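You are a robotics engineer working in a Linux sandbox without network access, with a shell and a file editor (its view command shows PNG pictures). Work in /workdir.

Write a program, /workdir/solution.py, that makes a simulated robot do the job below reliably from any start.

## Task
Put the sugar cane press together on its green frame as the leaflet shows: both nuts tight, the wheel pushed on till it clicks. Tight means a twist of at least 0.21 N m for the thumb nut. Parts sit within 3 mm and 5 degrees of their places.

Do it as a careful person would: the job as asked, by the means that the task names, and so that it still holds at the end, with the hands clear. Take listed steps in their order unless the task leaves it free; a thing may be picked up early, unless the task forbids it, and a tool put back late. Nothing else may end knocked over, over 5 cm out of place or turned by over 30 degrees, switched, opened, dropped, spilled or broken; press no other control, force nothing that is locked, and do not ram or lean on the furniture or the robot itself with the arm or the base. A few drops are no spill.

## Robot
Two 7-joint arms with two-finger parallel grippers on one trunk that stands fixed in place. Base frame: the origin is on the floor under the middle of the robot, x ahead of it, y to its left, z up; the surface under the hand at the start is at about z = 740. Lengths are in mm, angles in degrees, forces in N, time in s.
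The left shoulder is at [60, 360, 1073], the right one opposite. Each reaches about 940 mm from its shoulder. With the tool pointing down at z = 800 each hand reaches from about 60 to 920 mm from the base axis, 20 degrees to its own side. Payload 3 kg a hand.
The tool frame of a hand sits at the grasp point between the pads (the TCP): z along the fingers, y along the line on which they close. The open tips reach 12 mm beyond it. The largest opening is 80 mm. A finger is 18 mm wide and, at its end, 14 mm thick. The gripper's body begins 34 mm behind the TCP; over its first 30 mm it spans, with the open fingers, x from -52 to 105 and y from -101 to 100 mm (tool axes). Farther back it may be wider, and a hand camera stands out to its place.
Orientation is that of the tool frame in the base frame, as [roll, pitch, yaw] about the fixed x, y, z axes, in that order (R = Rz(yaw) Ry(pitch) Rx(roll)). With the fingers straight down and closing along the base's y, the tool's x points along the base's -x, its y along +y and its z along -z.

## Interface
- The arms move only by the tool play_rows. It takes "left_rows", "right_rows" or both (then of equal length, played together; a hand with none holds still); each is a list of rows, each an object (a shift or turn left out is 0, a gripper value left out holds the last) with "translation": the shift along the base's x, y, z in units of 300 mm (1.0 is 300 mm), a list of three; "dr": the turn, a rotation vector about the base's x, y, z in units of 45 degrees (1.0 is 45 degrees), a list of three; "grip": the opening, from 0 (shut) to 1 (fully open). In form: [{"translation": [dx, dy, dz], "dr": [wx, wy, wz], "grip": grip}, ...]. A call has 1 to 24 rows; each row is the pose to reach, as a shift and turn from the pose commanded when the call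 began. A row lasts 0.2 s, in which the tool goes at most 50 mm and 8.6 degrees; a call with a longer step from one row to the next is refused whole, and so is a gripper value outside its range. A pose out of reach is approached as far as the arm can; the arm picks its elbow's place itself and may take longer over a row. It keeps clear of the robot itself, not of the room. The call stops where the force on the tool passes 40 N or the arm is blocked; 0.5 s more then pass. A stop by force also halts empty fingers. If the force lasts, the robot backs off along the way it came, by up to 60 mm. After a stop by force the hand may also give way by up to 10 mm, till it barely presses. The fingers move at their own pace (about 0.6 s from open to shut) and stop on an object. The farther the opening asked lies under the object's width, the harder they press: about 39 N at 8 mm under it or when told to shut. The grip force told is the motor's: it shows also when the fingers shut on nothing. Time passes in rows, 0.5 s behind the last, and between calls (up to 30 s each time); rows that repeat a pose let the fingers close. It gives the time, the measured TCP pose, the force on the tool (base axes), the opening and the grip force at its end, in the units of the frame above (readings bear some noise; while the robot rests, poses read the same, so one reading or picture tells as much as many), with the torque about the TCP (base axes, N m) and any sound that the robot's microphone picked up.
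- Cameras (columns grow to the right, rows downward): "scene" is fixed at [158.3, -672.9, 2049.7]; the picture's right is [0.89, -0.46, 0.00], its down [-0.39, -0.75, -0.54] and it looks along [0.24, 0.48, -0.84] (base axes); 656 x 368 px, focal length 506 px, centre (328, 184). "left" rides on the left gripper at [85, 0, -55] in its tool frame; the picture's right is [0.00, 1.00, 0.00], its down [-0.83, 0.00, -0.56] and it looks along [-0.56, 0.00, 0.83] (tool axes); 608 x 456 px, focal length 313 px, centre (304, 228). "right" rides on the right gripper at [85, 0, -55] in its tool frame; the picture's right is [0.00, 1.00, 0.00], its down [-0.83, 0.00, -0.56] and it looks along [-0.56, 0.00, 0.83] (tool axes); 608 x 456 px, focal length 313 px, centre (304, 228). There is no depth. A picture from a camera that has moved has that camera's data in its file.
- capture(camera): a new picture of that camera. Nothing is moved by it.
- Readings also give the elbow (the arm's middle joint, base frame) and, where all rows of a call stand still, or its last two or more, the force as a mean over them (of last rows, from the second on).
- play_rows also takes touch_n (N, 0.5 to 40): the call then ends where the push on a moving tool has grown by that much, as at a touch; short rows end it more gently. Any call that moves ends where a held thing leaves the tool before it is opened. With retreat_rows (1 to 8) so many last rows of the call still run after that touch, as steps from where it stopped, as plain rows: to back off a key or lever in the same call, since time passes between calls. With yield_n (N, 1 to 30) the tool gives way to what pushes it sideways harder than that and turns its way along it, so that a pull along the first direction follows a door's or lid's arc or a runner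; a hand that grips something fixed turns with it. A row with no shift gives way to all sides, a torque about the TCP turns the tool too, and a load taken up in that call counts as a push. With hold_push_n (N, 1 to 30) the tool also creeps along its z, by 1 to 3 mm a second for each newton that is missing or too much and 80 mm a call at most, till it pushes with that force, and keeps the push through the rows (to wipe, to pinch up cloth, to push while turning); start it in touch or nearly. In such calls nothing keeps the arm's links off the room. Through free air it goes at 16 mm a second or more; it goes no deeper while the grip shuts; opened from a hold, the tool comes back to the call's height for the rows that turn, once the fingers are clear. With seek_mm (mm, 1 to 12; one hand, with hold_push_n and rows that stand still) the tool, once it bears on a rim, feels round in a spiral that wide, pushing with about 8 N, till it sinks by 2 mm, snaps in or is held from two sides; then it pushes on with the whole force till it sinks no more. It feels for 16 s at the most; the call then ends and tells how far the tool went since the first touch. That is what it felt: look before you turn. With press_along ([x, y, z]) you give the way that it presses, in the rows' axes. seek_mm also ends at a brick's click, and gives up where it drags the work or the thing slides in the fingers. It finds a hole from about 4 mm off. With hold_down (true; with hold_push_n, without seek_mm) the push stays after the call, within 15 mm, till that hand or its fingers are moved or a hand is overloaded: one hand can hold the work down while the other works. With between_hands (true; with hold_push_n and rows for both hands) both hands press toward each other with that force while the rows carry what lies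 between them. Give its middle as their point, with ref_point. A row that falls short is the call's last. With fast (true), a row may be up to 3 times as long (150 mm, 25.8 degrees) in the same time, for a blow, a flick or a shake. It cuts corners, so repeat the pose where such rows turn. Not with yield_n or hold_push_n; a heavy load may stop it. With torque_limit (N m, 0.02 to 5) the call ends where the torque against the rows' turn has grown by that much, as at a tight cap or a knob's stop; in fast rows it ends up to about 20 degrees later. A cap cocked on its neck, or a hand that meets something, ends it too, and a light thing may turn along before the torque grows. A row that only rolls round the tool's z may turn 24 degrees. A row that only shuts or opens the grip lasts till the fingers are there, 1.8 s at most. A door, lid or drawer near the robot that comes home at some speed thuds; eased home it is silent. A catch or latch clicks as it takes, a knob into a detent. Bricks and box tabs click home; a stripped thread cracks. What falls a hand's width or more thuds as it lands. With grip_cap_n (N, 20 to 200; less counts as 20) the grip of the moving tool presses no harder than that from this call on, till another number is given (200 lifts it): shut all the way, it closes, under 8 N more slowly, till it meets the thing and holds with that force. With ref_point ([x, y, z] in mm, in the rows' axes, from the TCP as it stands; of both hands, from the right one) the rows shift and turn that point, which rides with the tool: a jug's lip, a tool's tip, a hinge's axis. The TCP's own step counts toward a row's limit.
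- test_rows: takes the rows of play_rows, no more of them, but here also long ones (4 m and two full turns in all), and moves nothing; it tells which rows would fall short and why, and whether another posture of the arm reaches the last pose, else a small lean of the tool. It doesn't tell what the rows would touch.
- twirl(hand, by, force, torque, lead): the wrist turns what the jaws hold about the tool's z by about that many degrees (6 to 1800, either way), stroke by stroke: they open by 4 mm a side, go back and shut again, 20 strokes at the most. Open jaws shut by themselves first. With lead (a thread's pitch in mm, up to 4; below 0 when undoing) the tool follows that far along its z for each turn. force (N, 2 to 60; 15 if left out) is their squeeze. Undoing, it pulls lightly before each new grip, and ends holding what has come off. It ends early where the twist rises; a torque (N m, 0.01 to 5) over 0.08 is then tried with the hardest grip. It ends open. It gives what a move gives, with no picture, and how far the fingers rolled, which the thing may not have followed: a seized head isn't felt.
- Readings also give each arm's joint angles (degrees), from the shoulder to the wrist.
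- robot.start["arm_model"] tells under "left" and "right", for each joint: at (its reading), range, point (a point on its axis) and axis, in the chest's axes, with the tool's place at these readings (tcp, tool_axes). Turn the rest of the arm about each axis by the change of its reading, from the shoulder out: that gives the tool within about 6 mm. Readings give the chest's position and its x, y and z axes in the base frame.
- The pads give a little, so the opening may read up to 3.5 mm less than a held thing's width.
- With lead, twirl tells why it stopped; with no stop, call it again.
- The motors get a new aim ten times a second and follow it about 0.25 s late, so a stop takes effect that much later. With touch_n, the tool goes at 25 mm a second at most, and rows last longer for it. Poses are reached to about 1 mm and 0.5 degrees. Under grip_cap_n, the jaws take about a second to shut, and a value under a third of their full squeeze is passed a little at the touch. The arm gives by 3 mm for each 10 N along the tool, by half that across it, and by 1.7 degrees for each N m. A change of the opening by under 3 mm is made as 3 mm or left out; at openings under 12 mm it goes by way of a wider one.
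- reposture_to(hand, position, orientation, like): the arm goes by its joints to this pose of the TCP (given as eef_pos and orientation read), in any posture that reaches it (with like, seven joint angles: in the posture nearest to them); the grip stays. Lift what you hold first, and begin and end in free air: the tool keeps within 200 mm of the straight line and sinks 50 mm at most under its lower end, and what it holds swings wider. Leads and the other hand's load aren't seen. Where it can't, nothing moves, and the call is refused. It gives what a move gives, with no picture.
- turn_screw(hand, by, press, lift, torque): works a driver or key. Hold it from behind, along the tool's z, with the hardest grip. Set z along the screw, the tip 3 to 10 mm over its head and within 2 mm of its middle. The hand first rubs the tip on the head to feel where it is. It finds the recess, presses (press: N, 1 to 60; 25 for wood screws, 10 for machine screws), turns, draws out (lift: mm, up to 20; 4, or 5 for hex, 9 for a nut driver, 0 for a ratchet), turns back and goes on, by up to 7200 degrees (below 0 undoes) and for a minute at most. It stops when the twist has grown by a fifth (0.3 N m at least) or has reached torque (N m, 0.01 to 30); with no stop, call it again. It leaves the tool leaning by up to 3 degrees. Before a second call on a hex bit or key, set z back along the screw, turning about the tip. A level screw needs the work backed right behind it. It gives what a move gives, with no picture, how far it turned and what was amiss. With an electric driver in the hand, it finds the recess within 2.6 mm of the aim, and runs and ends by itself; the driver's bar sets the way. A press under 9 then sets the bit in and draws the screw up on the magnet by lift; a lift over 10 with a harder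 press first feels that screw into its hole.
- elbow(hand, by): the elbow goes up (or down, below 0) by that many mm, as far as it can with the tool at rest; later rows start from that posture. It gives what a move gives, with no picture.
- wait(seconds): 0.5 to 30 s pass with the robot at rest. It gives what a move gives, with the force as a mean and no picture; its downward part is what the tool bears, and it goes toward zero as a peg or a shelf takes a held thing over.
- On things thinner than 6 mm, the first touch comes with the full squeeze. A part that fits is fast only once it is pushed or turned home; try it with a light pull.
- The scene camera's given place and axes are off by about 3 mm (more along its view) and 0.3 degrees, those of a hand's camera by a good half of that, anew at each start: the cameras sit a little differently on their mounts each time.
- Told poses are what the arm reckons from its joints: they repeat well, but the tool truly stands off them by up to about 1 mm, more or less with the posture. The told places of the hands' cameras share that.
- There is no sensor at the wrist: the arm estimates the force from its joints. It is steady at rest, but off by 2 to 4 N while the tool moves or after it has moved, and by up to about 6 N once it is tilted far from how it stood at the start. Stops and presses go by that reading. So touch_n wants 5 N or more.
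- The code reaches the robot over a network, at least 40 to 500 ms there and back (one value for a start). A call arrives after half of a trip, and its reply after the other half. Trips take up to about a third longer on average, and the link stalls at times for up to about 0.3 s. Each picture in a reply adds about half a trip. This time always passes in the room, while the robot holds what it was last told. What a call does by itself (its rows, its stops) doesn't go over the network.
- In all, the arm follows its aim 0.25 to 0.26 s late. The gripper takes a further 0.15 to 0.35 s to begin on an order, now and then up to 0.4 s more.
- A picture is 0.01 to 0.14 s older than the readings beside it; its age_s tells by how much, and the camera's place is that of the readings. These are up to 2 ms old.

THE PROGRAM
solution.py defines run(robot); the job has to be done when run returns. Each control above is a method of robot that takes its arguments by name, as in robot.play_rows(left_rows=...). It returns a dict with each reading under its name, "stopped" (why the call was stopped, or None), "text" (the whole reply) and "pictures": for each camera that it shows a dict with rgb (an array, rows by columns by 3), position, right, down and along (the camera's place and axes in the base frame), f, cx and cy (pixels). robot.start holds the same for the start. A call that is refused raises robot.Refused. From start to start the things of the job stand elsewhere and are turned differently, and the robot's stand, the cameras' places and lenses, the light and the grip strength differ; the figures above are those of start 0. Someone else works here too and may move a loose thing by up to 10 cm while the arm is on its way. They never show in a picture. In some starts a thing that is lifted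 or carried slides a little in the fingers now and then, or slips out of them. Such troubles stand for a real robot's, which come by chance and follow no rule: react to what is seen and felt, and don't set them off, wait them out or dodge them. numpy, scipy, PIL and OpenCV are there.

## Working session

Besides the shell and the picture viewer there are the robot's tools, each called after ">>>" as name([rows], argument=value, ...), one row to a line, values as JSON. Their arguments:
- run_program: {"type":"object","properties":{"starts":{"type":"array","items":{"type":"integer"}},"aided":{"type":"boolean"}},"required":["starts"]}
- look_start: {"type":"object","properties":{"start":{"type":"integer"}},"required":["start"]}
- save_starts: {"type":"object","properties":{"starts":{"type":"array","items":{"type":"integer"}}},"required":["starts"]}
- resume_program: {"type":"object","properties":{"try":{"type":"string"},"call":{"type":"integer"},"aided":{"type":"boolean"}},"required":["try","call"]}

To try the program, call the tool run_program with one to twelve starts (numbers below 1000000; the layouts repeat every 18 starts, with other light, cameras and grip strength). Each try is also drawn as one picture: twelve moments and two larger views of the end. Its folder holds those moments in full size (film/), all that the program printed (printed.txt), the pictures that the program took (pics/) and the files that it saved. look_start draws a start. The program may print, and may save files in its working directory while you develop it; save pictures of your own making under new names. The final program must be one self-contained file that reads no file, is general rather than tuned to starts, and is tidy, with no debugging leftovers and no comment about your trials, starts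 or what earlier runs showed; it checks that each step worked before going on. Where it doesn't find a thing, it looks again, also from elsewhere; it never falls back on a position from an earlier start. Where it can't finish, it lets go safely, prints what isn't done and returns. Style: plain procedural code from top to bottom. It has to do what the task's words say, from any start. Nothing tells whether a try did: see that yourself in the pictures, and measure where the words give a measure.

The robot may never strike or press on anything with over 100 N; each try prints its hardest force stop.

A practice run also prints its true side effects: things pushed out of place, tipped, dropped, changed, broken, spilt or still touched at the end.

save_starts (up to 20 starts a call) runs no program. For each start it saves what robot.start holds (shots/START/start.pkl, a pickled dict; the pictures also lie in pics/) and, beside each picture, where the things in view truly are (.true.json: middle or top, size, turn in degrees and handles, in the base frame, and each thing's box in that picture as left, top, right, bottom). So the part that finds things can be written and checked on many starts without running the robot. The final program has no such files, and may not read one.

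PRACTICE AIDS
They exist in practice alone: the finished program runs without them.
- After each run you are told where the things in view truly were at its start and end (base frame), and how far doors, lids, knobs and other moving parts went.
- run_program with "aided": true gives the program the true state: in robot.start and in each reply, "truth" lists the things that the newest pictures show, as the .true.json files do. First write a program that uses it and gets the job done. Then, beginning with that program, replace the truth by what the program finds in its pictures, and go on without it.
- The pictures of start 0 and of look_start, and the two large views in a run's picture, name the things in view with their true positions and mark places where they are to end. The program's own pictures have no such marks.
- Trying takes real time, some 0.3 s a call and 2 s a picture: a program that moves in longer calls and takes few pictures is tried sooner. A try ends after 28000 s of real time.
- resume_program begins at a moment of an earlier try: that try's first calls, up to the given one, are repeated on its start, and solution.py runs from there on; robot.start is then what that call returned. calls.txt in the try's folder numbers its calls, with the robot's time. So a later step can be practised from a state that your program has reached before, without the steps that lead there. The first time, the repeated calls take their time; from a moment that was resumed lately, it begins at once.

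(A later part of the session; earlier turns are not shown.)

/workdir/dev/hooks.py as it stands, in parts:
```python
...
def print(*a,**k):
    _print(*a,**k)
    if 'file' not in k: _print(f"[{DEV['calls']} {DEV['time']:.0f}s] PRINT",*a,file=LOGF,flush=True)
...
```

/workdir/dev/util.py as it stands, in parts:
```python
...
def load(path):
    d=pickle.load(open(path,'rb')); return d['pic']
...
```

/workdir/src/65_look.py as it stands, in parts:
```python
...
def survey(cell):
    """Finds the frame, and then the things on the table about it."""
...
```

```bash
cd /workdir; cat src/70_handle.py src/90_run.py dev/hooks.py dev/build.py dev/lg.sh dev/ed.py dev/sh.py
```

```text
# ---------------------------------------------------------------- picking parts up and fitting them

NUT_PITCH, NUT_TORQUE = 1.25, 0.45


def see_load(cell, arm, view):
    """Measures how the part sits in the fingers. If the picture doesn't show it there, it is lost."""
    thing, tool = arm["load"], view["tool"]
    model, freedom, pose = KINDS[thing["kind"]]["model"], np.array([0.7, 0.2, 0.7, 0.3, 1, 0.3]), tool @ arm["hold"]
    near = [np.eye(4), shift(x=2), shift(x=-2), shift(z=3), turn(y=4), turn(y=-4)]
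    far = [shift(x, 0, z) @ turn(y=a) for x, z, a in box((-5, 0, 5), (-4, 2, 8), (-21, -14, -7, 0, 7, 14, 21))]
    others = neighbours(cell, thing)
    share = fit(model, pose, [view], np.zeros(6), (2,), others)[1]
    for guesses, gain in ((near, 0.08), (far, 0.12)):
        other, other_share = fit_best(model, tool @ arm["hold"], guesses, [view], freedom, (10, 7, 4, 3, 2), others, tool)
        if other_share > share + gain:
            pose, share = other, other_share
        if share > max(0.4, 0.8 * arm["share"]):
            break
    LOGFIT(cell, "hold", thing, pose, share, view, arm)  #dbg
    if share < 0.25:
        lose_load(cell, arm)
    arm.update(hold=inverse(tool) @ pose, share=share)
    thing["pose"] = pose


def see_frame(cell, view, spot):
    """How the frame appears shifted in this view, near this spot: that takes out the errors of the arm and its camera."""
    frame = cell["frame"]
    pose, share = fit(KINDS["frame"]["model"], frame["pose"], [view], np.array([2, 2, 1.5, 0.25, 0.25, 0.3]), (8, 5, 3, 2, 1.5),
                      neighbours(cell, frame), shift(*spot))
    LOGFRAME(cell, pose, share, view, spot)  #dbg
    return pose @ inverse(frame["pose"]) if share > 0.15 else np.eye(4)


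def close_on(cell, arm, thing, grip):
    set_jaws(cell, arm, 0)
    if not max(1, grip["width"] - 4.5) < arm["opening"] < grip["width"] + 3:
        set_jaws(cell, arm, grip["openings"][0][0])
        slide(cell, arm, arm["now"] @ shift(z=-50))
        raise Setback(f"the fingers missed the {thing['kind']}")
    arm.update(load=thing, grip=grip, width=arm["opening"], hold=inverse(grip["pose"]), share=0)


def let_go(cell, arm, opening, back):
    arm["load"] = None
    set_jaws(cell, arm, opening)
    slide(cell, arm, arm["now"] @ shift(z=-back))


def pick_up(cell, station):
    arm, thing = station["arm"], station["thing"]
    planned, views = thing["pose"], []
    on_part = inverse(planned) @ station["tool"]
    make_way_for(cell, arm)
    set_jaws(cell, arm, station["opening"])
    travel(cell, arm, station["backed"])
    for back in (32, 0):
        views.append(look(cell, arm))
        if not (find_again(cell, thing, views[-1:]) and find_again(cell, thing, views)):
            forget(cell, thing)
            raise Setback(f"the {thing['kind']} is not where it was")
        if max(apart(planned, thing["pose"])) > 12:
            raise Setback(f"the {thing['kind']} has shifted")
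        creep(cell, arm, thing["pose"] @ on_part @ shift(z=-back))
    close_on(cell, arm, thing, station["grip"])
    thing["came_from"] = thing["pose"]
    slide(cell, arm, shift(*LIFT) @ arm["now"], 10)
    see_load(cell, arm, look(cell, arm))


def hand_over(cell, plan):
    giver, taker, meeting = plan["pick"]["arm"], plan["put"]["arm"], plan["meeting"]
    thing, grip = giver["load"], plan["put"]["grip"]
    set_jaws(cell, taker, grip["openings"][0][0])
    travel(cell, giver, meeting["give"])
    travel(cell, taker, meeting["backed"])
    see_load(cell, giver, look(cell, giver))
    goal = thing["pose"] @ plan["pick"]["grip"]["pose"] @ meeting["between"]
    look(cell, taker)
    for back in (45, 0):
        creep(cell, taker, goal @ shift(z=-back))
    close_on(cell, taker, thing, grip)
    let_go(cell, giver, plan["pick"]["opening"], 70)
    see_load(cell, taker, look(cell, taker))
    make_way_for(cell, taker)


def put_aside(cell, station):
    arm, place = station["arm"], station["place"] @ station["same"]
    thing = arm["load"]
    travel(cell, arm, station["lifted"])
    see_load(cell, arm, look(cell, arm))
    creep(cell, arm, shift(z=10) @ place @ inverse(arm["hold"]))
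    slide(cell, arm, shift(z=-2) @ place @ inverse(arm["hold"]), 1.2, touch_n=5)
    thing["pose"] = place
    let_go(cell, arm, station["opening"], station["back"])
    if not find_again(cell, thing, [look(cell, arm)]):
        forget(cell, thing)


def line_up(cell, arm, place, offset):
    """Brings the held part to this offset from its place, by the camera. Gives the tool pose that will have it in its place."""
    for _ in range(4):
        view = look(cell, arm)
        see_load(cell, arm, view)
        home = see_frame(cell, view, place[:3, 3] + offset / 2) @ place @ inverse(arm["hold"])
        off, askew = apart(shift(*offset) @ home, arm["now"])
        if off < 0.35 and askew < 0.6:
            break
        creep(cell, arm, shift(*offset) @ home)
        if off < 1 and askew < 1.2:
            break
    return home


def feel_in(cell, arm, home, out):
    """Slides the held part in, giving way sideways if it catches. Gives how far it stays short of its place."""
    for options in (dict(touch_n=7), dict(touch_n=14, yield_n=4)):
        slide(cell, arm, shift(*-0.7 * out) @ home, 3, **options)
        short = (arm["now"] - home)[:3, 3] @ out
        LOG("short", short, (arm["now"] - home)[:3, 3])  #dbg
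        if short < 4:
            break
    return short


def tighten(cell, arm, home):
    """Lets the nut settle on its stud and turns it down till it is tight. Tells whether the twist got there."""
    arm["load"] = None
    set_jaws(cell, arm, arm["width"] + 7)
    slide(cell, arm, home, 3, touch_n=7)
    for _ in range(6):
        reply = command(cell, arm, "twirl", hand=arm["hand"], by=1800, force=35, torque=NUT_TORQUE, lead=NUT_PITCH)
        if reply["stopped"]:
            return "torque" in reply["stopped"]
    return False


def click_on(cell, arm, out, clicks):
    """Pushes the wheel straight on, harder each time, till there is one more click. Tells whether there was."""
    for push in (18, 30, 30):
        if cell["clicks"] == clicks:
            command(cell, arm, "play_rows", **{arm["hand"] + "_rows": [{}] * 15}, hold_push_n=push, press_along=list(-out))
    for _ in range(3):
        if cell["clicks"] == clicks and slide(cell, arm, shift(*-4 * out) @ arm["now"], 0.3):
            break
    return cell["clicks"] > clicks


def fit_in(cell, station, seat):
    """Brings the held part into its seat, makes it fast if it has to be, lets go of it and checks that it sits there."""
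    arm, place, seat = station["arm"], station["place"] @ station["same"], cell["frame"]["pose"] @ seat
    thing, out = arm["load"], seat[:3, 2]
    stops = [seat[:3, :3] @ stop for stop in KINDS[thing["kind"]]["stops"]]
    travel(cell, arm, station["lifted"])
    home = line_up(cell, arm, place, stops[0])
    creep(cell, arm, shift(*stops[1]) @ home)
    home = line_up(cell, arm, place, stops[1])
    clicks, fast = cell["clicks"], True
    if feel_in(cell, arm, home, out) > (9 if thing["kind"] == "nut" else 4):
        for stop in stops[::-1]:
            slide(cell, arm, shift(*stop) @ home, 8)
        raise Setback(f"the {thing['kind']} did not go in")
    if thing["kind"] == "nut":
        fast = tighten(cell, arm, home)
        EXTRA(cell, arm)  #dbg
    if thing["kind"] == "wheel":
        fast = click_on(cell, arm, out, clicks)
    LOG("fast", fast)  #dbg
    let_go(cell, arm, station["opening"], 50)
    check_seat(cell, arm, thing, seat, place if thing["kind"] == "wheel" else seat @ station["same"])


def check_seat(cell, arm, thing, seat, wanted):
    view = look(cell, arm)
    thing["pose"] = wanted
    drift = see_frame(cell, view, seat[:3, 3])
    guesses = [shift(*height * seat[:3, 2]) for height in (0, 4, 9, 16)]
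    pose, share = fit_best(KINDS[thing["kind"]]["model"], drift @ wanted, guesses, [view], np.array([1, 1, 1, 1, 1, 1]), (6, 4, 3, 2, 1.5), neighbours(cell, thing))
    LOGFIT(cell, "seat", thing, pose, share, view)  #dbg
    off, askew = apart(drift @ wanted, pose)
    LOG("seat off", off, askew, (inverse(drift @ wanted) @ pose)[:3, 3])  #dbg
    thing["seated"] = True


# ---------------------------------------------------------------- the job

ATTEMPTS = 6


def set_up(robot):
    start = robot.start
    cell = dict(robot=robot, arms={}, things=[], clicks=0, table=dict(z=740.0, low=(200, -520), high=(900, 520)))
    for hand, (x, y) in zip(HANDS, ((380, 470), (380, -380))):
        arm = cell["arms"][hand] = read_arm(start, hand)
        arm.update(posture=np.array(start[hand + "_joint angles"]), opening=start[hand + "_gripper_width"], now=told_pose(start, hand),
                   load=None, mount_error=find_mount_error([start["pictures"][hand]]))
        arm["home"] = solve_arm(arm, (shift(x, y, 1300) @ DOWN)[None], arm["posture"][None])[0][0]
    return cell


def carry_out(cell, plan, seat=None):
    LOGPLAN(cell, plan)  #dbg
    pick_up(cell, plan["pick"])
    if "meeting" in plan:
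        hand_over(cell, plan)
    if "aside" in plan:
        put_aside(cell, plan["put"])
    else:
        fit_in(cell, plan["put"], seat)


def clear_the_way(cell, name):
    """Moves parts of later steps that lie badly to a free place, while they can be got at."""
    for thing in loose_things(cell, set(PARTS) - {name}):
        if "lies_badly" not in thing:
            thing["lies_badly"] = lies_badly(cell, thing)
        plan = thing["lies_badly"] and park_plan(cell, thing)
        if plan:
            carry_out(cell, plan)
            thing["lies_badly"] = False


def try_step(cell, name, seat, attempt):
    """One try at getting a part into its seat, from whatever state the last try has left."""
    for arm in cell["arms"].values():
        if arm["load"]:
            put = arm["load"]["kind"] == name and attempt % 3 and held_plan(cell, arm, seat)
            if put:
                return fit_in(cell, put, seat)
            put = held_plan(cell, arm)
            if not put:
                raise Setback(f"there is no place to put the {arm['load']['kind']} down")
            put_aside(cell, put)
    if not loose_things(cell, [name]):
        look_for(cell, attempt)
    clear_the_way(cell, name)
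    things = loose_things(cell, [name])
    if not things:
        raise Setback(f"the {name} is not to be seen")
    plan = seat_plan(cell, things, seat)
    if plan:
        return carry_out(cell, plan, seat)
    for thing in sorted(loose_things(cell, PARTS), key=lambda thing: apart(thing["pose"], things[0]["pose"])[0])[:3]:
        plan = park_plan(cell, thing)
        if plan:
            carry_out(cell, plan)
            break
    raise Setback(f"the {name} could not be taken where it lay")


def run(robot):
    cell = set_up(robot)
    survey(cell)
    for name, seat in STEPS:
        for attempt in range(ATTEMPTS):
            try:
                try_step(cell, name, seat, attempt)
                break
            except Setback as setback:
                print(f"Setback: {setback}.")
        else:
            return


# ---- dev hooks
import pickle, time, traceback, os, re
np.set_printoptions(suppress=True,precision=1,linewidth=200)
DEV=dict(truth={},n=0,calls=0,t0=time.process_time(),time=0)
NAMES={'juice pan':'pan','strainer':'strainer','plain roller':'plain roller','drive roller':'drive roller','bronze bearing':'bronze bearing','nylon bearing':'nylon bearing','finger guard':'guard','top plate':'top plate','thumb nut':'nut','hand wheel':'wheel','roller rest':'rest','guard stand':'stand','leaflet':'leaflet'}
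LOGF=open('log.txt','w')
def LOG(*a): print(f"[{DEV['calls']} {DEV['time']:.0f}s]",*[round(float(x),2) if isinstance(x,(float,np.floating)) else x for x in a],file=LOGF,flush=True)
def LOGCALL(cell,arm,control,arguments,r):
    DEV['time']=r['time_s']; h=arm['hand']
    snd=[l for l in r['text'].split('\n') if 'sound' in l.lower() or 'heard' in l.lower()]
    extra={k:v for k,v in arguments.items() if not k.endswith('_rows') and k not in('position','orientation','like','hand')}
    if r['stopped'] or snd or control not in('play_rows','reposture_to') or 'hold_push_n' in extra:
        LOG(' !',control,h,extra,r['stopped'],snd,'F',r[h+'_force'],'w',r[h+'_gripper_width'], r.get('fingers rolled',''),r[h+'_eef_pos'] if control=='twirl' or 'hold_push_n' in extra else '')
    elif VERBOSE: LOG('  ',control,h,extra,r[h+'_eef_pos'],'F',r[h+'_force'],'w',r[h+'_gripper_width'],np.round(r[h+'_joint angles']))
def LOGLOOK(cell,arm,view): view['id']=DEV['calls']
def truth_of(thing,pose):
    mid=apply(pose,KINDS[thing['kind']]['model']['middle'])
    c=[t for t in DEV.get('now',[]) if NAMES.get(t['name'])==thing['kind']]
    if not c: return ''
    t=min(c,key=lambda t:np.linalg.norm(mid-t['centre'])); return f"true{np.array(t['centre'])-mid} tilt{t['tilt']}"
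def draw(view,items,name):
    im=cv2.resize((255*(view['rgb']/255.)**.7).astype(np.uint8),None,fx=1.5,fy=1.5,interpolation=cv2.INTER_CUBIC)
    for (m,T,others),col in zip(items,[(255,0,255),(0,255,255)]):
        for u,v in (project(view,apply(T,visible_edges(m,T,view,others)[0]))+.5)*1.5-.5: cv2.circle(im,(int(round(u)),int(round(v))),1,col,-1)
    cv2.imwrite(name,im[::-1,::-1,::-1],[cv2.IMWRITE_JPEG_QUALITY,85])
def LOGFIT(cell,tag,thing,pose,share,view,arm=None):
    if tag=='found': return LOG(tag,thing['kind'],pose[:3,3],share)
    if arm: d=inverse(view['tool'])@pose@inverse(arm['hold']); d=np.r_[d[:3,3],turn_vector(d)]
    else: d=np.r_[pose[:3,3]-thing['pose'][:3,3],turn_vector(pose@inverse(thing['pose']))]
    LOG(' ',tag,thing['kind'],d,share,truth_of(thing,pose))
    view.setdefault('items',[]).insert(0,(KINDS[thing['kind']]['model'],pose,[] if arm else neighbours(cell,thing)))
    draw(view,view['items'],f"v{view['id']:03d}.jpg")
    if arm: pickle.dump(dict(view={k:view[k] for k in('tool','pose','f','centre','rgb')},opening=arm['opening'],kind=thing['kind'],hold=arm['hold'],pose=pose,things=[dict(t) for t in cell['things']]),open(f"h{view['id']:03d}.pkl",'wb')) if SAVE else None
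def LOGFRAME(cell,pose,share,view,spot):
    d=pose@inverse(cell['frame']['pose']); LOG('   frame',apply(d,spot)-spot,turn_vector(d).round(2),share)
    view.setdefault('items',[]).append((KINDS['frame']['model'],pose,neighbours(cell,cell['frame']))); draw(view,view['items'],f"v{view['id']:03d}.jpg")
def desc(s): return f"{s['arm']['hand'][0]}#{s['grip']['number']} c{s['cost']:.1f} o{s['opening']-s['grip']['width']:.0f} b{s['back']} t{np.degrees(np.arccos(-s['tool'][2,2].clip(-1,1))):.0f}"
def LOGPLAN(cell,p): LOG('PLAN',p['pick']['thing']['kind'],desc(p['pick']),'HAND' if 'meeting' in p else 'ASIDE' if 'aside' in p else '>',desc(p['put']),f"cpu{time.process_time()-DEV['t0']:.0f}")
def CHECKPOINT(cell,loc):
    pickle.dump(dict(cell={k:v for k,v in cell.items() if k!='robot'},loc={k:v for k,v in loc.items() if k!='cell'}),open(f"c{DEV['calls']:03d}.pkl",'wb'))
def EXTRA(cell,arm): pass
class Stop(BaseException): pass
def STOP(cell): raise Stop()
class Spy:
    def __init__(s,robot): s.r=robot; s.start=robot.start; s.Refused=robot.Refused
    def __getattr__(s,name):
        def call(**kw):
            try: r=getattr(s.r,name)(**kw)
            except s.Refused as e: LOG(' ! refused',name,str(e)[:200]); raise
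            DEV['calls']+=1
            if name=='capture' and 'truth' in r: DEV['now']=r['truth']
            return r
        return call
_print=print
def print(*a,**k):
    _print(*a,**k)
    if 'file' not in k: _print(f"[{DEV['calls']} {DEV['time']:.0f}s] PRINT",*a,file=LOGF,flush=True)
VERBOSE=False; SAVE=True
_run=run
def run(robot):
    try: _run(Spy(robot))
    except Stop: pass
    except Exception: traceback.print_exc(file=__import__('sys').stdout)
    LOG('END cpu',time.process_time()-DEV['t0'])
import sys,glob
src=''.join(open(f).read() for f in sorted(glob.glob('/workdir/src/*.py')))
if sys.argv[1:]==['final']: src=''.join(l for l in src.splitlines(True) if not l.rstrip().endswith('#dbg'))
else:
    src+=open('/workdir/dev/hooks.py').read()
    for extra in sys.argv[1:]: src+='\n'+(open(extra).read() if extra.endswith('.py') else extra)+'\n'
compile(src,'solution.py','exec'); open('/workdir/solution.py','w').write(src); print(len(src.splitlines()),'lines')
#!/bin/bash
# lg.sh RUNGLOB [pattern]
for d in /workdir/runs/$1*; do echo "== $(basename $d)"; grep -E "${2:-PLAN|PRINT|short|seat |!|twirl|push|name}" $d/log.txt | sed -e 's/; the commanded pose.*\] F/ F/; s/the force on the tool changed by as much as was asked/touch/; s/stopped in //; s/play_rows //' | cut -c1-${3:-130}; done
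def sub(f,a,b,n=1):
    f='/workdir/'+f if not f.startswith('/') else f
    s=open(f).read(); assert s.count(a)>=1,(f,a); assert n==0 or s.count(a)==n,(f,a,s.count(a)); open(f,'w').write(s.replace(a,b))
def redef(f,name,new):
    import re
    f='/workdir/'+f; s=open(f).read(); a=s.index('def '+name+'('); m=re.search(r'\n\n\n(?=\S)',s[a:]); b=a+m.start()+1 if m else len(s)
    open(f,'w').write(s[:a]+new.strip('\n')+'\n'+s[b:])
import sys,glob,cv2,numpy as np
sys.path.insert(0,'/workdir/dev')
from util import sheet
d=glob.glob(f'/workdir/runs/{sys.argv[1]}*')[0]; n=int(sys.argv[2]); sc=float(sys.argv[3])
ims=[]
for k in sys.argv[4:]:
    im=cv2.resize(cv2.imread(f'{d}/v{int(k):03d}.jpg')[:,:,::-1],None,fx=sc,fy=sc,interpolation=cv2.INTER_AREA).copy(); cv2.putText(im,k,(5,18),0,.6,(255,255,0),2); ims.append(im)
sheet(ims,n,'/tmp/a.png')
```

```bash
cd /workdir; ls runs | tail -20; dev/lg.sh 018 'twirl|fast|hold_push' 260 | head -70
```

```text
009_start29
009_start30
009_start31
009_start32
009_start33
009_start34
009_start35
010_start8
011_start8
012_start8
013_start8
014_start8
015_start1
015_start6
016_start1
016_start6
017_start1
018_start0
018_start2
018_start9
== 018_start0
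== 018_start2
[51 129s] fast True
[78 178s] fast True
[103 224s] fast True
[125 272s] fast True
[146 315s] fast True
[170 360s] fast True
[193 408s] fast True
[215 450s] fast True
[251 527s] fast True
[291 593s] fast True
[317 699s]  ! twirl left {'by': 1800, 'force': 35, 'torque': 0.45, 'lead': 1.25} None [] F [-1.0, 0.9, 0.5] w 45.2 1040.0 [489.2, 52.9, 932.3]
[318 762s]  ! twirl left {'by': 1800, 'force': 35, 'torque': 0.45, 'lead': 1.25} None [] F [-0.4, 1.8, -1.0] w 44.3 900.0 [489.0, 53.1, 929.4]
[319 799s]  ! twirl left {'by': 1800, 'force': 35, 'torque': 0.45, 'lead': 1.25} the twist at the wrist rose to the torque asked for [] F [0.4, 0.1, -0.8] w 44.3 256.0 [489.1, 53.0, 929.8]
[320 809s]  ! twirl left {'by': 120, 'force': 35, 'torque': 0.6, 'lead': 1.25} None [] F [-0.5, -1.7, 1.5] w 44.1 120.0 [489.5, 52.8, 929.9]
[322 826s]  ! twirl left {'by': 120, 'force': 35, 'torque': 0.8, 'lead': 1.25} None [] F [0.3, 0.3, -0.1] w 45.2 120.0 [489.6, 52.8, 929.7]
[324 843s]  ! twirl left {'by': 120, 'force': 35, 'torque': 1.0, 'lead': 1.25} None [] F [0.5, 0.2, 1.4] w 45.2 120.0 [489.4, 53.7, 929.8]
[326 860s]  ! twirl left {'by': 120, 'force': 35, 'torque': 1.4, 'lead': 1.25} None [] F [0.7, 1.1, 0.9] w 45.2 120.0 [488.6, 53.3, 929.6]
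[327 860s] fast True
[356 974s]  ! twirl right {'by': 1800, 'force': 35, 'torque': 0.45, 'lead': 1.25} None [] F [-0.9, 0.0, 0.2] w 45.4 1090.0 [540.5, -73.0, 930.5]
[357 1039s]  ! twirl right {'by': 1800, 'force': 35, 'torque': 0.45, 'lead': 1.25} None [] F [-1.0, 1.1, -0.3] w 45.4 900.0 [540.6, -73.3, 926.8]
[358 1078s]  ! twirl right {'by': 1800, 'force': 35, 'torque': 0.45, 'lead': 1.25} the twist at the wrist rose to the torque asked for [] F [-0.7, 0.3, -1.0] w 45.4 334.0 [540.7, -73.2, 926.2]
[358 1078s] fast True
[380 1120s]  ! right {'hold_push_n': 18, 'press_along': [np.float64(-0.0023775893386252696), np.float64(0.9999946387309747), np.float64(0.0022515723937927027)]} None ['heard: snap'] F [1.0, -17.6, 6.5] w 28.8  [515.4, -118.2, 874.9]
[380 1120s] fast True
== 018_start9
[66 170s] fast True
[92 219s] fast True
[115 263s] fast True
[141 313s] fast True
[164 359s] fast True
[185 399s] fast True
[210 445s] fast True
[233 490s] fast True
[269 566s] fast True
[310 637s] fast True
[337 743s]  ! twirl left {'by': 1800, 'force': 35, 'torque': 0.45, 'lead': 1.25} None [] F [-0.4, 1.7, 1.8] w 44.1 1050.0 [538.7, 152.9, 929.2]
[338 786s]  ! twirl left {'by': 1800, 'force': 35, 'torque': 0.45, 'lead': 1.25} the force on the tool passed its limit at 40 N (the readings are from after the stop) F [1.3, 1.3, 1.0] w 44.1 580.0 [538.8, 152.8, 926.0]
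[339 813s]  ! twirl left {'by': 120, 'force': 35, 'torque': 0.6, 'lead': 1.25} the force on the tool passed its limit at 40 N (the readings are from after the stop) F [0.4, 1.4, 0.6] w 45.1 82.0 [538.0, 155.8, 925.8]
[341 830s]  ! twirl left {'by': 120, 'force': 35, 'torque': 0.8, 'lead': 1.25} None [] F [1.7, 1.3, 0.8] w 44.1 120.0 [537.9, 153.5, 927.0]
[343 846s]  ! twirl left {'by': 120, 'force': 35, 'torque': 1.0, 'lead': 1.25} None [] F [0.6, 1.2, 2.0] w 45.5 120.0 [539.5, 152.1, 927.1]
[345 863s]  ! twirl left {'by': 120, 'force': 35, 'torque': 1.4, 'lead': 1.25} None [] F [1.1, 1.4, 1.1] w 45.1 120.0 [538.9, 153.5, 926.8]
[346 863s] fast False
[371 972s]  ! twirl left {'by': 1800, 'force': 35, 'torque': 0.45, 'lead': 1.25} None [] F [0.3, 1.7, 1.3] w 44.1 1120.0 [590.5, 26.9, 933.3]
[372 1035s]  ! twirl left {'by': 1800, 'force': 35, 'torque': 0.45, 'lead': 1.25} None [] F [0.8, 1.4, 2.0] w 44.1 900.0 [590.7, 26.8, 929.1]
[373 1062s]  ! twirl left {'by': 1800, 'force': 35, 'torque': 0.45, 'lead': 1.25} the twist at the wrist rose to the torque asked for [] F [0.4, 1.4, 1.4] w 43.8 162.0 [590.9, 26.7, 928.6]
[373 1062s] fast True
[443 1211s]  ! right {'hold_push_n': 18, 'press_along': [np.float64(-0.00114786080105572), np.float64(0.999999016104971), np.float64(0.0008063526968977564)]} None [] F [-3.0, -18.1, -0.5] w 28.7  [566.0, -19.0, 876.4]
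[444 1215s]  ! right {'hold_push_n': 30, 'press_along': [np.float64(-0.00114786080105572), np.float64(0.999999016104971), np.float64(0.0008063526968977564)]} None ['heard: snap'] F [-8.1, -31.6, 2.9] w 29.0  [566.4, -17.4, 876.2]
[444 1215s] fast True
```

```bash
cd /workdir; grep -h -B3 "out of the fingers" runs/01*/log.txt runs/01*/printed.txt 2>/dev/null | grep -E "left the|out of" | cut -c1-220 | head -40; cat runs/018_start2/printed.txt | tail -30
```

```text
[46 116s] PRINT Setback: the pan is out of the fingers.
[47 130s]  ! reposture_to left {} stopped (left hand): the held thing left the tool; the commanded pose is now the measured one ['heard: thud'] F [3.2, -0.1, -0.8] w 0.0  
[47 130s] PRINT Setback: the pan is out of the fingers.
[283 589s]  ! reposture_to left {} stopped (left hand): the held thing left the tool; the commanded pose is now the measured one ['heard: thud'] F [0.5, 1.8, 1.3] w 0.0  
[283 589s] PRINT Setback: the top plate is out of the fingers.
[387 1092s]  ! reposture_to right {} stopped (right hand): the held thing left the tool; the commanded pose is now the measured one [] F [-1.3, 0.2, -0.1] w 0.0  
[387 1092s] PRINT Setback: the wheel is out of the fingers.
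[407 1133s]  ! reposture_to right {} stopped (right hand): the held thing left the tool; the commanded pose is now the measured one [] F [-2.6, -0.9, 0.4] w 0.0  
[407 1133s] PRINT Setback: the wheel is out of the fingers.
[118 253s]  ! play_rows right {} stopped in row 6 (right hand): the held thing left the tool; the commanded pose is now the measured one [] F [-1.0, -2.0, -0.9] w 0.0 
Setback: the bronze bearing is out of the fingers.
[137 295s]  ! play_rows right {} stopped in row 6 (right hand): the held thing left the tool; the commanded pose is now the measured one [] F [-0.1, -1.4, -1.0] w 0.0 
Setback: the bronze bearing is out of the fingers.
[155 332s]  ! play_rows right {} stopped in row 5 (right hand): the held thing left the tool; the commanded pose is now the measured one [] F [1.6, -0.1, 0.8] w 0.0 
Setback: the bronze bearing is out of the fingers.
Setback: the pan is out of the fingers.
Setback: the pan is out of the fingers.
Setback: the top plate is out of the fingers.
Setback: the wheel is out of the fingers.
Setback: the wheel is out of the fingers.
Setback: the top plate is not where it was.
```

```bash
cd /workdir; ls runs/018_start2 | grep -v -E '^(v|h)[0-9]' ; grep -n twirl runs/018_start2/calls.txt | head -4 | cut -c1-300; dev/lg.sh 018_start9 '.' 200 | sed -n '/\[31[0-9] /,/\[338 /p' | tail -22
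```

```text
calls.txt
film
film.png
log.txt
pics
printed.txt
solution.py
317:317 699.1 s twirl
318:318 761.9 s twirl
319:319 799.2 s twirl
320:320 809.3 s twirl
[310 637s] short -0.7 [-0.   0.  -0.7]
[310 637s] fast True
[313 640s]    frame [-0.1 -0.8 -0.3] [ 0.  -0.2  0. ] 0.65
[313 640s]   seat top plate [-0.1 -0.4 -0.9  0.1  0.   0.3] 0.66 true[ 0.1  0.7 -0.3] tilt0
[313 640s] seat off 0.8 0.37 [ 0.   0.5 -0.6]
[313 640s] PLAN nut l#0 c3.0 o14 b110 t0 > l#0 c2.5 o14 b110 t0 cpu126
[317 648s]   again nut [-0.1  0.3 -0.   0.   0.   0.2] 0.72 true[-0.2 -0.2 -1.3] tilt0
[317 648s]   again nut [-0.  -0.  -0.   0.   0.   0.2] 0.72 true[-0.2 -0.2 -1.3] tilt0
[319 653s]   again nut [-0.1  0.3  0.3  0.   0.   0.1] 0.68 true[-0.1 -0.5 -1.6] tilt0
[319 653s]   again nut [ 0.1 -0.2 -0.2 -0.   0.   0.5] 0.69 true[-0.2 -0.3 -1.4] tilt0
[323 660s]   hold nut [-0. -0.  0.  0.  0.  0.] 0.55 true[-0.3 -0.6 -1.3] tilt0
[326 665s]   hold nut [-0. -0.  0.  0.  0.  0.] 0.59 true[ 1.1 -0.4 -1.3] tilt1
[326 665s]    frame [-0.5 -1.1 -1.2] [-0.1 -0.2  0. ] 0.61
[328 667s]   hold nut [-0. -0.  0. -0. -0.  0.] 0.6 true[ 0.8 -0.4 -1.6] tilt0
[328 667s]    frame [-0.6 -1.2 -1. ] [-0.1 -0.2  0. ] 0.64
[331 670s]   hold nut [-0.  0.  0.  0.  0. -0.] 0.59 true[ 0.7 -0.4 -1.6] tilt1
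[331 670s]    frame [-0.6 -0.9 -1.6] [-0.2 -0.2  0.1] 0.64
[333 674s]  ! left {'touch_n': 7} row 4 (left hand): touch F [0.2, 1.7, 0.1] w 28.0  
[333 674s] short 6.5 [0.2 0.1 6.5]
[334 675s] short -0.7 [-0.   0.  -0.7]
[337 743s]  ! twirl left {'by': 1800, 'force': 35, 'torque': 0.45, 'lead': 1.25} None [] F [-0.4, 1.7, 1.8] w 44.1 1050.0 [538.7, 152.9, 929.2]
[338 786s]  ! twirl left {'by': 1800, 'force': 35, 'torque': 0.45, 'lead': 1.25} the force on the tool passed its limit at 40 N (the readings are from after the stop) F [1.3, 1.3, 1.0] w 44.1 580.0 [5
```

```bash
cd /workdir; dev/lg.sh 018_start2 '.' 170 | sed -n '/PLAN strainer/,/PLAN plain/p'; dev/lg.sh 01[68] 'seat ' 170 | grep -v "seat off"
```

```text
[54 133s] PLAN strainer l#2 c3.3 o34 b110 t0 > l#2 c4.4 o34 b110 t18 cpu73
[59 142s]   again strainer [ 0.3 -1.  -1.1 -0.2  0.3  0.1] 0.65 true[ 1.5 -0.2  0.7] tilt0
[59 142s]   again strainer [ 0.  -0.1 -0.1 -0.1  0.1 -0.1] 0.65 true[ 1.4 -0.2  0.8] tilt0
[61 148s]   again strainer [-0.2  0.2  0.5 -0.  -0.2 -0.2] 0.7 true[ 1.6 -0.4  0.2] tilt0
[61 148s]   again strainer [-0.  -0.  -0.1  0.   0.1  0. ] 0.66 true[ 1.6 -0.3  0.3] tilt0
[65 155s]   hold strainer [-0.3  0.1 -0.8 -0.2 -0.1 -0.1] 0.7 true[ 0.3 -0.1  0.3] tilt0
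[68 160s]   hold strainer [ 1.  -0.   0.   0.2 -0.2 -0.1] 0.72 true[ 0.9 -0.   0. ] tilt18
[68 160s]    frame [-1.  -0.3  0.3] [ 0.  -0.  -0.2] 0.68
[70 162s]   hold strainer [ 0. -0.  0. -0.  0. -0.] 0.71 true[0.8 0.1 0.5] tilt18
[70 162s]    frame [-0.8 -0.6  0.2] [-0.2  0.  -0.1] 0.67
[72 164s]   hold strainer [ 0. -0.  0. -0.  0. -0.] 0.7 true[ 0.9 -0.6 -0.1] tilt18
[72 164s]    frame [-1.4 -0.4  0.6] [ 0.1  0.  -0.1] 0.68
[74 166s]   hold strainer [-0. -0.  0. -0. -0. -0.] 0.7 true[1.1 0.1 0.5] tilt18
[74 166s]    frame [-1.1 -0.3  0.4] [ 0.1 -0.1 -0.2] 0.69
[77 174s]   hold strainer [-0. -0.  0. -0. -0. -0.] 0.65 true[ 1.2 -0.5  0.1] tilt18
[77 174s]    frame [-0.9 -0.7 -0.2] [-0.1 -0.1 -0.1] 0.41
[78 178s]  ! left {'touch_n': 7} row 12 (left hand): touch F [-0.2, 0.5, -0.7] w 7.9  
[78 178s] short 1.17 [ 0.9 -0.1  1.2]
[78 178s] fast True
[81 181s]    frame [-0.7 -0.9  0.3] [-0.2 -0.2 -0.2] 0.6
[81 181s]   seat strainer [-2.9 -1.3  1.  -0.   0.   0.1] 0.65 true[0.7 0.2 0.1] tilt0
[81 181s] seat off 2.3 0.42 [-2.1 -0.4  0.7]
[81 181s] PLAN plain roller l#2 c2.5 o14 b110 t15 > l#2 c1.9 o14 b110 t45 cpu77
== 016_start1
[55 141s]   seat pan [ 0.1  0.5  0.8 -0.3 -0.5  0.7] 0.76 true[0.4 1.3 0.3] tilt0
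[84 186s]   seat strainer [-0.2 -1.9  1.  -1.1  0.2  0.1] 0.59 true[-2.5  2.3  2.4] tilt0
[109 230s]   seat plain roller [ 0.2  0.9 -0.7  0.1 -0.1  0.7] 0.74 true[0.1 1.9 0.7] tilt90
[132 274s]   seat bronze bearing [-0.5 -0.8  0.1 -0.3 -0.1  0.7] 0.74 true[0.  0.5 1.1] tilt0
[156 317s]   seat bronze bearing [ 1.6  1.8 -0.3  0.8 -0.4  1.5] 0.41 true[-0.6 -1.5  1.1] tilt0
[182 361s]   seat drive roller [-0.8 -0.4  0.6 -0.2 -0.1  0.4] 0.59 true[-0.1  2.5  1.4] tilt90
[204 403s]   seat nylon bearing [-0.5 -0.   0.6 -0.3 -0.3  1.3] 0.73 true[-0.   0.8  1.1] tilt0
[225 442s]   seat nylon bearing [ 1.   0.8 -0.2 -0.  -0.   1.1] 0.87 true[-0.2 -0.   1.4] tilt0
[271 531s]   seat guard [ 0.5 -0.3  0.  -0.5 -0.7  0.7] 0.79 true[-0.3  1.7  1. ] tilt0
[293 564s]   seat top plate [-0.1 -0.5  0.  -0.  -0.1  0.4] 0.75 true[ 0.2  1.2 -0. ] tilt0
[322 774s]   seat nut [-1.   0.2  0.  -0.  -0.2  0.1] 0.7 true[0.4 0.2 0.1] tilt0
[355 977s]   seat nut [ 0.5  1.4 -0.7  0.  -0.1 -0. ] 0.63 true[ 0.2 -0.4  0.5] tilt0
[388 1043s]   seat wheel [ 0.7  1.6 -0.9  1.4  0.2  0.1] 0.27 true[0.4 0.2 5.3] tilt90
== 016_start6
[36 98s]   seat pan [ 0.1 -0.6  1.3  0.1 -0.2 -0.2] 0.76 true[0.2 1.2 0.2] tilt0
[76 188s]   seat strainer [-2.1  0.4  1.6  0.7 -0.  -0.2] 0.73 true[-0.6 -0.6  2.4] tilt0
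[100 238s]   seat plain roller [-0.2  1.2 -0.8  0.4  0.1  0.1] 0.62 true[-0.4  0.1  1.1] tilt90
[123 286s]   seat bronze bearing [-0.1  0.1  0.   0.5 -0.1 -0.5] 0.64 true[-0.4  0.7  1.4] tilt0
[145 330s]   seat bronze bearing [ 1.5  1.7  0.1  0.6 -0.1  1. ] 0.67 true[-2.2 -0.9  1.3] tilt0
[170 375s]   seat drive roller [-0.4  0.4 -0.1 -0.3  0.2 -0.4] 0.54 true[-0.2  0.3  2.5] tilt90
[211 460s]   seat nylon bearing [-0.2  0.8  1.2  0.3  0.2 -0.1] 0.73 true[-0.3 -0.2  0.7] tilt0
[241 519s]   seat nylon bearing [ 0.3 -0.3  0.5  0.1 -0.2 -0.2] 0.81 true[-0.9  0.8  1.4] tilt0
[264 566s]   seat guard [-0.4  0.1  0.9 -0.1 -0.1  0.1] 0.67 true[0.9 0.5 0.6] tilt0
[288 610s]   seat top plate [-0.7  1.5 -0.   0.   0.5  0.2] 0.67 true[-1.  -1.   0.4] tilt0
[321 823s]   seat nut [-0.4  0.1  0.1 -0.3  0.   0. ] 0.61 true[-0.   0.4  0.3] tilt0
[351 1055s]   seat nut [ 0.2 -0.3  0.   0.2 -0.  -0.2] 0.69 true[-0.8  0.8  0.3] tilt0
[382 1120s]   seat wheel [-0.   1.4  0.4  0.8  0.3  0.1] 0.25 true[-3.   0.1  4.5] tilt90
== 018_start0
== 018_start2
[54 133s]   seat pan [ 0.6 -0.8  0.2  0.4 -0.4  0.1] 0.78 true[ 1.4 -0.2  1.5] tilt0
[81 181s]   seat strainer [-2.9 -1.3  1.  -0.   0.   0.1] 0.65 true[0.7 0.2 0.1] tilt0
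[106 228s]   seat plain roller [-0.5  0.   0.2 -0.1 -0.1  0.1] 0.64 true[ 1.2 -0.4  0.4] tilt90
[128 275s]   seat bronze bearing [-0.9 -0.9  0.5 -0.7  0.  -0. ] 0.47 true[ 1.7 -0.4  1.1] tilt0
[149 318s]   seat bronze bearing [ 1.1 -0.9  0.5 -0.5  0.1 -0.3] 0.55 true[-0.7 -1.4  1.3] tilt0
[173 363s]   seat drive roller [-1.2 -2.   0.4 -0.8 -0.2 -0. ] 0.54 true[1.7 1.2 2.3] tilt90
[196 411s]   seat nylon bearing [ 0.7 -0.1 -0.1 -0.3 -0.3 -0.2] 0.75 true[-0.  -0.9  2.1] tilt0
[218 453s]   seat nylon bearing [ 0.7 -0.5 -0.2  0.  -0.3 -0.4] 0.76 true[-0.3 -0.4  2.5] tilt0
[254 530s]   seat guard [-0.5 -0.3  0.7 -0.6 -0.5 -0.3] 0.67 true[1.2 0.3 0.9] tilt180
[294 595s]   seat top plate [-0.   0.   0.7 -0.2 -0.   0. ] 0.72 true[ 1.4  0.  -0.1] tilt0
[330 863s]   seat nut [-1.2 -0.2 -0.1  0.   0.4 -0.1] 0.68 true[ 1.7 -0.6  0.5] tilt0
[361 1081s]   seat nut [-0.2 -0.  -0.1 -0.  -0.1  0. ] 0.7 true[ 0.4 -0.9  1. ] tilt0
[383 1124s]   seat wheel [ 0.9  0.4 -0.4 -0.2 -0.   0. ] 0.61 true[ 0.3 -0.4  3.5] tilt90
== 018_start9
[69 173s]   seat pan [-0.5  0.4 -1.4  0.7 -0.6 -0.1] 0.72 true[1.7 0.  1.2] tilt0
[95 222s]   seat strainer [-1.4 -1.2 -1.5 -0.3  0.4 -0.2] 0.5 true[-0.7  1.3  0.8] tilt0
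[118 266s]   seat plain roller [-0.7 -1.3 -1.2  0.7 -0.1 -0.6] 0.52 true[ 0.6  2.3 -0.2] tilt90
[144 316s]   seat bronze bearing [-0.8  0.7 -1.   0.1 -0.  -0.1] 0.76 true[ 0.9 -1.4  0.8] tilt0
[167 362s]   seat bronze bearing [-0.4 -0.8 -0.5  0.3 -0.1  0.5] 0.58 true[ 0.3 -0.8  0.4] tilt0
[188 402s]   seat drive roller [-0.2 -1.  -0.2 -0.1 -0.1  0.2] 0.55 true[0.3 1.5 1. ] tilt90
[213 447s]   seat nylon bearing [ 0.1  0.6 -1.   0.1 -0.3  0. ] 0.76 true[ 0.  -1.3  1.3] tilt0
[236 493s]   seat nylon bearing [-0.3 -0.9  0.3 -0.  -0.3  0.1] 0.72 true[0.3 0.2 0.1] tilt0
[272 569s]   seat guard [-0.2 -1.3 -0.8  0.3 -0.3 -0.1] 0.69 true[0.3 0.6 0.6] tilt180
[313 640s]   seat top plate [-0.1 -0.4 -0.9  0.1  0.   0.3] 0.66 true[ 0.1  0.7 -0.3] tilt0
[349 866s]   seat nut [ 0.1 -1.6 -0.4  0.   0.2 -0.1] 0.75 true[-0.   0.9 -0.8] tilt0
[376 1064s]   seat nut [-0.  -1.4 -0.   0.1  0.1  0.1] 0.67 true[-0.1  0.7 -1.1] tilt0
[447 1219s]   seat wheel [ 0.5  1.1  0.3  0.2 -0.8  0.4] 0.53 true[ 0.1 -0.8  0.9] tilt90
```

```bash
cd /workdir; cp -r src /tmp/src_v1
cat dev/dv2.py dev/t_plan.py dev/truth.py | head -120; python - <<'E'
import pickle
d=pickle.load(open('/workdir/runs/007_start18/survey.pkl','rb'))
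print(d['s0']['truth'][:3])
E
```

```text
import sys,glob,pickle,json,time,os
os.environ['OMP_NUM_THREADS']='1'; os.environ['OPENBLAS_NUM_THREADS']='1'
sys.path.insert(0,'/workdir/dev')
exec(open('/workdir/dev/dv.py').read())
for f in sorted(glob.glob('/workdir/src/*.py')): exec(compile(open(f).read(),f,'exec'))
exec(open('/workdir/dev/truth.py').read())
np.set_printoptions(suppress=True,precision=1,linewidth=170)
def cmp_truth(thing,truth):
    c=[t for t in truth if NAMES.get(t['name'])==thing['kind']]
    if not c: return None
    m=KINDS[thing['kind']]['model']; best=None
    for t in c:
        if thing['kind']=='guard':
            pts=apply(thing['pose'],m['corners']); mid=apply(thing['pose'],m['middle']); e=(np.linalg.norm(mid-t['centre']),abs(np.degrees(np.arccos(np.clip(thing['pose'][2,2],-1,1)))-t['tilt']) if t['tilt']<90 else abs(np.degrees(np.arccos(abs(thing['pose'][2,2])))-90))
            e=(e[0],min(e[1],abs(np.degrees(np.arccos(np.clip(-thing['pose'][2,2],-1,1)))-t['tilt'])))
        else: e=min((apart(thing['pose']@s,true_pose(t)) for s in KINDS[thing['kind']]['alike']),key=lambda a:a[0]+a[1])
        if thing['kind']=='nut': e=(e[0],0)
        if best is None or e[0]<best[0]: best=e
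    return best
exec(open('/workdir/dev/dv2.py').read())
def mkcell(i):
    d=load_survey(i); things=pickle.load(open(f'/workdir/dev/known{i}.pkl','rb')); F=things[0]['pose']
    cell=dict(things=things,frame=things[0],table=dict(z=F[2,3],low=F[:2,3]+(-265,-603),high=F[:2,3]+(445,605)),arms={})
    for h,home in (('left',(350,500,1130)),('right',(380,-330,1130))):
        a=read_arm(d['start'],h); a.update(opening=80,load=None,now=shift(*home)@DOWN)
        q,ok=solve_arm(a,np.array([a['now']]),np.array([[0,0,0,110,0,70,0.]])); a['home']=a['posture']=q[0]; cell['arms'][h]=a
    return cell
def desc(s):
    return f"{s['arm']['hand'][0]}#{s['number']} c{s['cost']:.1f} o{s['opening']-s['grip']['width']:.0f} b{s['back']} t{np.degrees(np.arccos(-s['tool'][2,2].clip(-1,1))):.0f}"
def pdesc(p): return 'NONE' if not p else desc(p['pick'])+(f" HAND{p['meeting']['cost']:.1f} " if 'meeting' in p else ' > ')+desc(p['put'])
if __name__=='__main__':
  for i in map(int,sys.argv[1:]):
    cell=mkcell(i); out=[]; T0=time.time(); F=cell['frame']['pose']
    bad=[t for t in cell['things'] if t['kind'] in PARTS and lies_badly(cell,t)]; T1=time.time()
    for k,(name,seat) in enumerate(STEPS):
        for t in list(bad):
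            t0=time.time(); p=park_plan(cell,t)
            if p:
                bad=[b for b in bad if b is not t]; t['pose']=p['put']['place']; out.append(f"PARK{k} {t['kind'][:6]} {pdesc(p)} {(inverse(F)@t['pose'])[:2,3].round()} {time.time()-t0:.0f}s")
        loose=[t for t in cell['things'] if t['kind']==name and not t.get('seated')]
        p=seat_plan(cell,loose,seat)
        if not p:
            for t in sorted([t for t in cell['things'] if t['kind'] in PARTS and not t.get('seated')],key=lambda t:np.linalg.norm(t['pose'][:2,3]-loose[0]['pose'][:2,3]))[:3]:
                q=park_plan(cell,t)
                if q: t['pose']=q['put']['place']; out.append(f"CLEAR {t['kind'][:6]} {pdesc(q)}"); p=seat_plan(cell,loose,seat); break
        thing=p['pick']['thing'] if p else loose[0]; bad=[b for b in bad if b is not thing]
        if len(sys.argv)==2 or not p or 'meeting' in p or p['pick']['cost']>7 or p['put']['cost']>(12 if 'nyl' in name else 7): out.append(f'{name[:6]} {pdesc(p)}')
        thing.update(seated=True,pose=F@seat)
    print(i,f'{T1-T0:.0f}+{time.time()-T1:.0f}s',' | '.join(out),flush=True)
NAMES={'juice pan':'pan','strainer':'strainer','plain roller':'plain roller','drive roller':'drive roller','bronze bearing':'bronze bearing','nylon bearing':'nylon bearing','finger guard':'guard','top plate':'top plate','thumb nut':'nut','hand wheel':'wheel','roller rest':'rest','guard stand':'stand','leaflet':'leaflet'}
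def true_pose(t):
    n=NAMES[t['name']]; x,y,z=t['centre']; a=t['yaw']; z0=t['foot_top_z'][0]
    if n=='wheel': return shift(x,y,z0)@turn(z=a)@shift(-2.5)
    if n=='plain roller': return shift(x,y,z)@turn(z=a+90)@shift(y=-16)
    if n=='drive roller': return shift(x,y,z)@turn(z=a+90)@shift(y=-3)
    if n=='guard': return shift(x,y,z+11)@turn(z=a+90)@turn(y=-90)
    return shift(x,y,z0)@turn(z=a+90)
def load_survey(i):
    import glob,pickle
    return pickle.load(open(glob.glob(f'/workdir/runs/00[789]_start{i+18}/survey.pkl')[0],'rb'))
[{'name': 'juice pan', 'centre': [415.0, 75.0, 755.0], 'size': [98.0, 150.0, 30.0], 'yaw': 179.0, 'tilt': 0, 'foot_top_z': [740.0, 770.0]}, {'name': 'strainer', 'centre': [455.0, 485.0, 758.0], 'size': [86.0, 138.0, 36.0], 'yaw': -139.0, 'tilt': 0, 'foot_top_z': [740.0, 776.0]}, {'name': 'plain roller', 'centre': [631.0, 286.0, 776.0], 'size': [50.0, 51.0, 192.0], 'yaw': -103.0, 'tilt': 90, 'foot_top_z': [751.0, 801.0]}]
```

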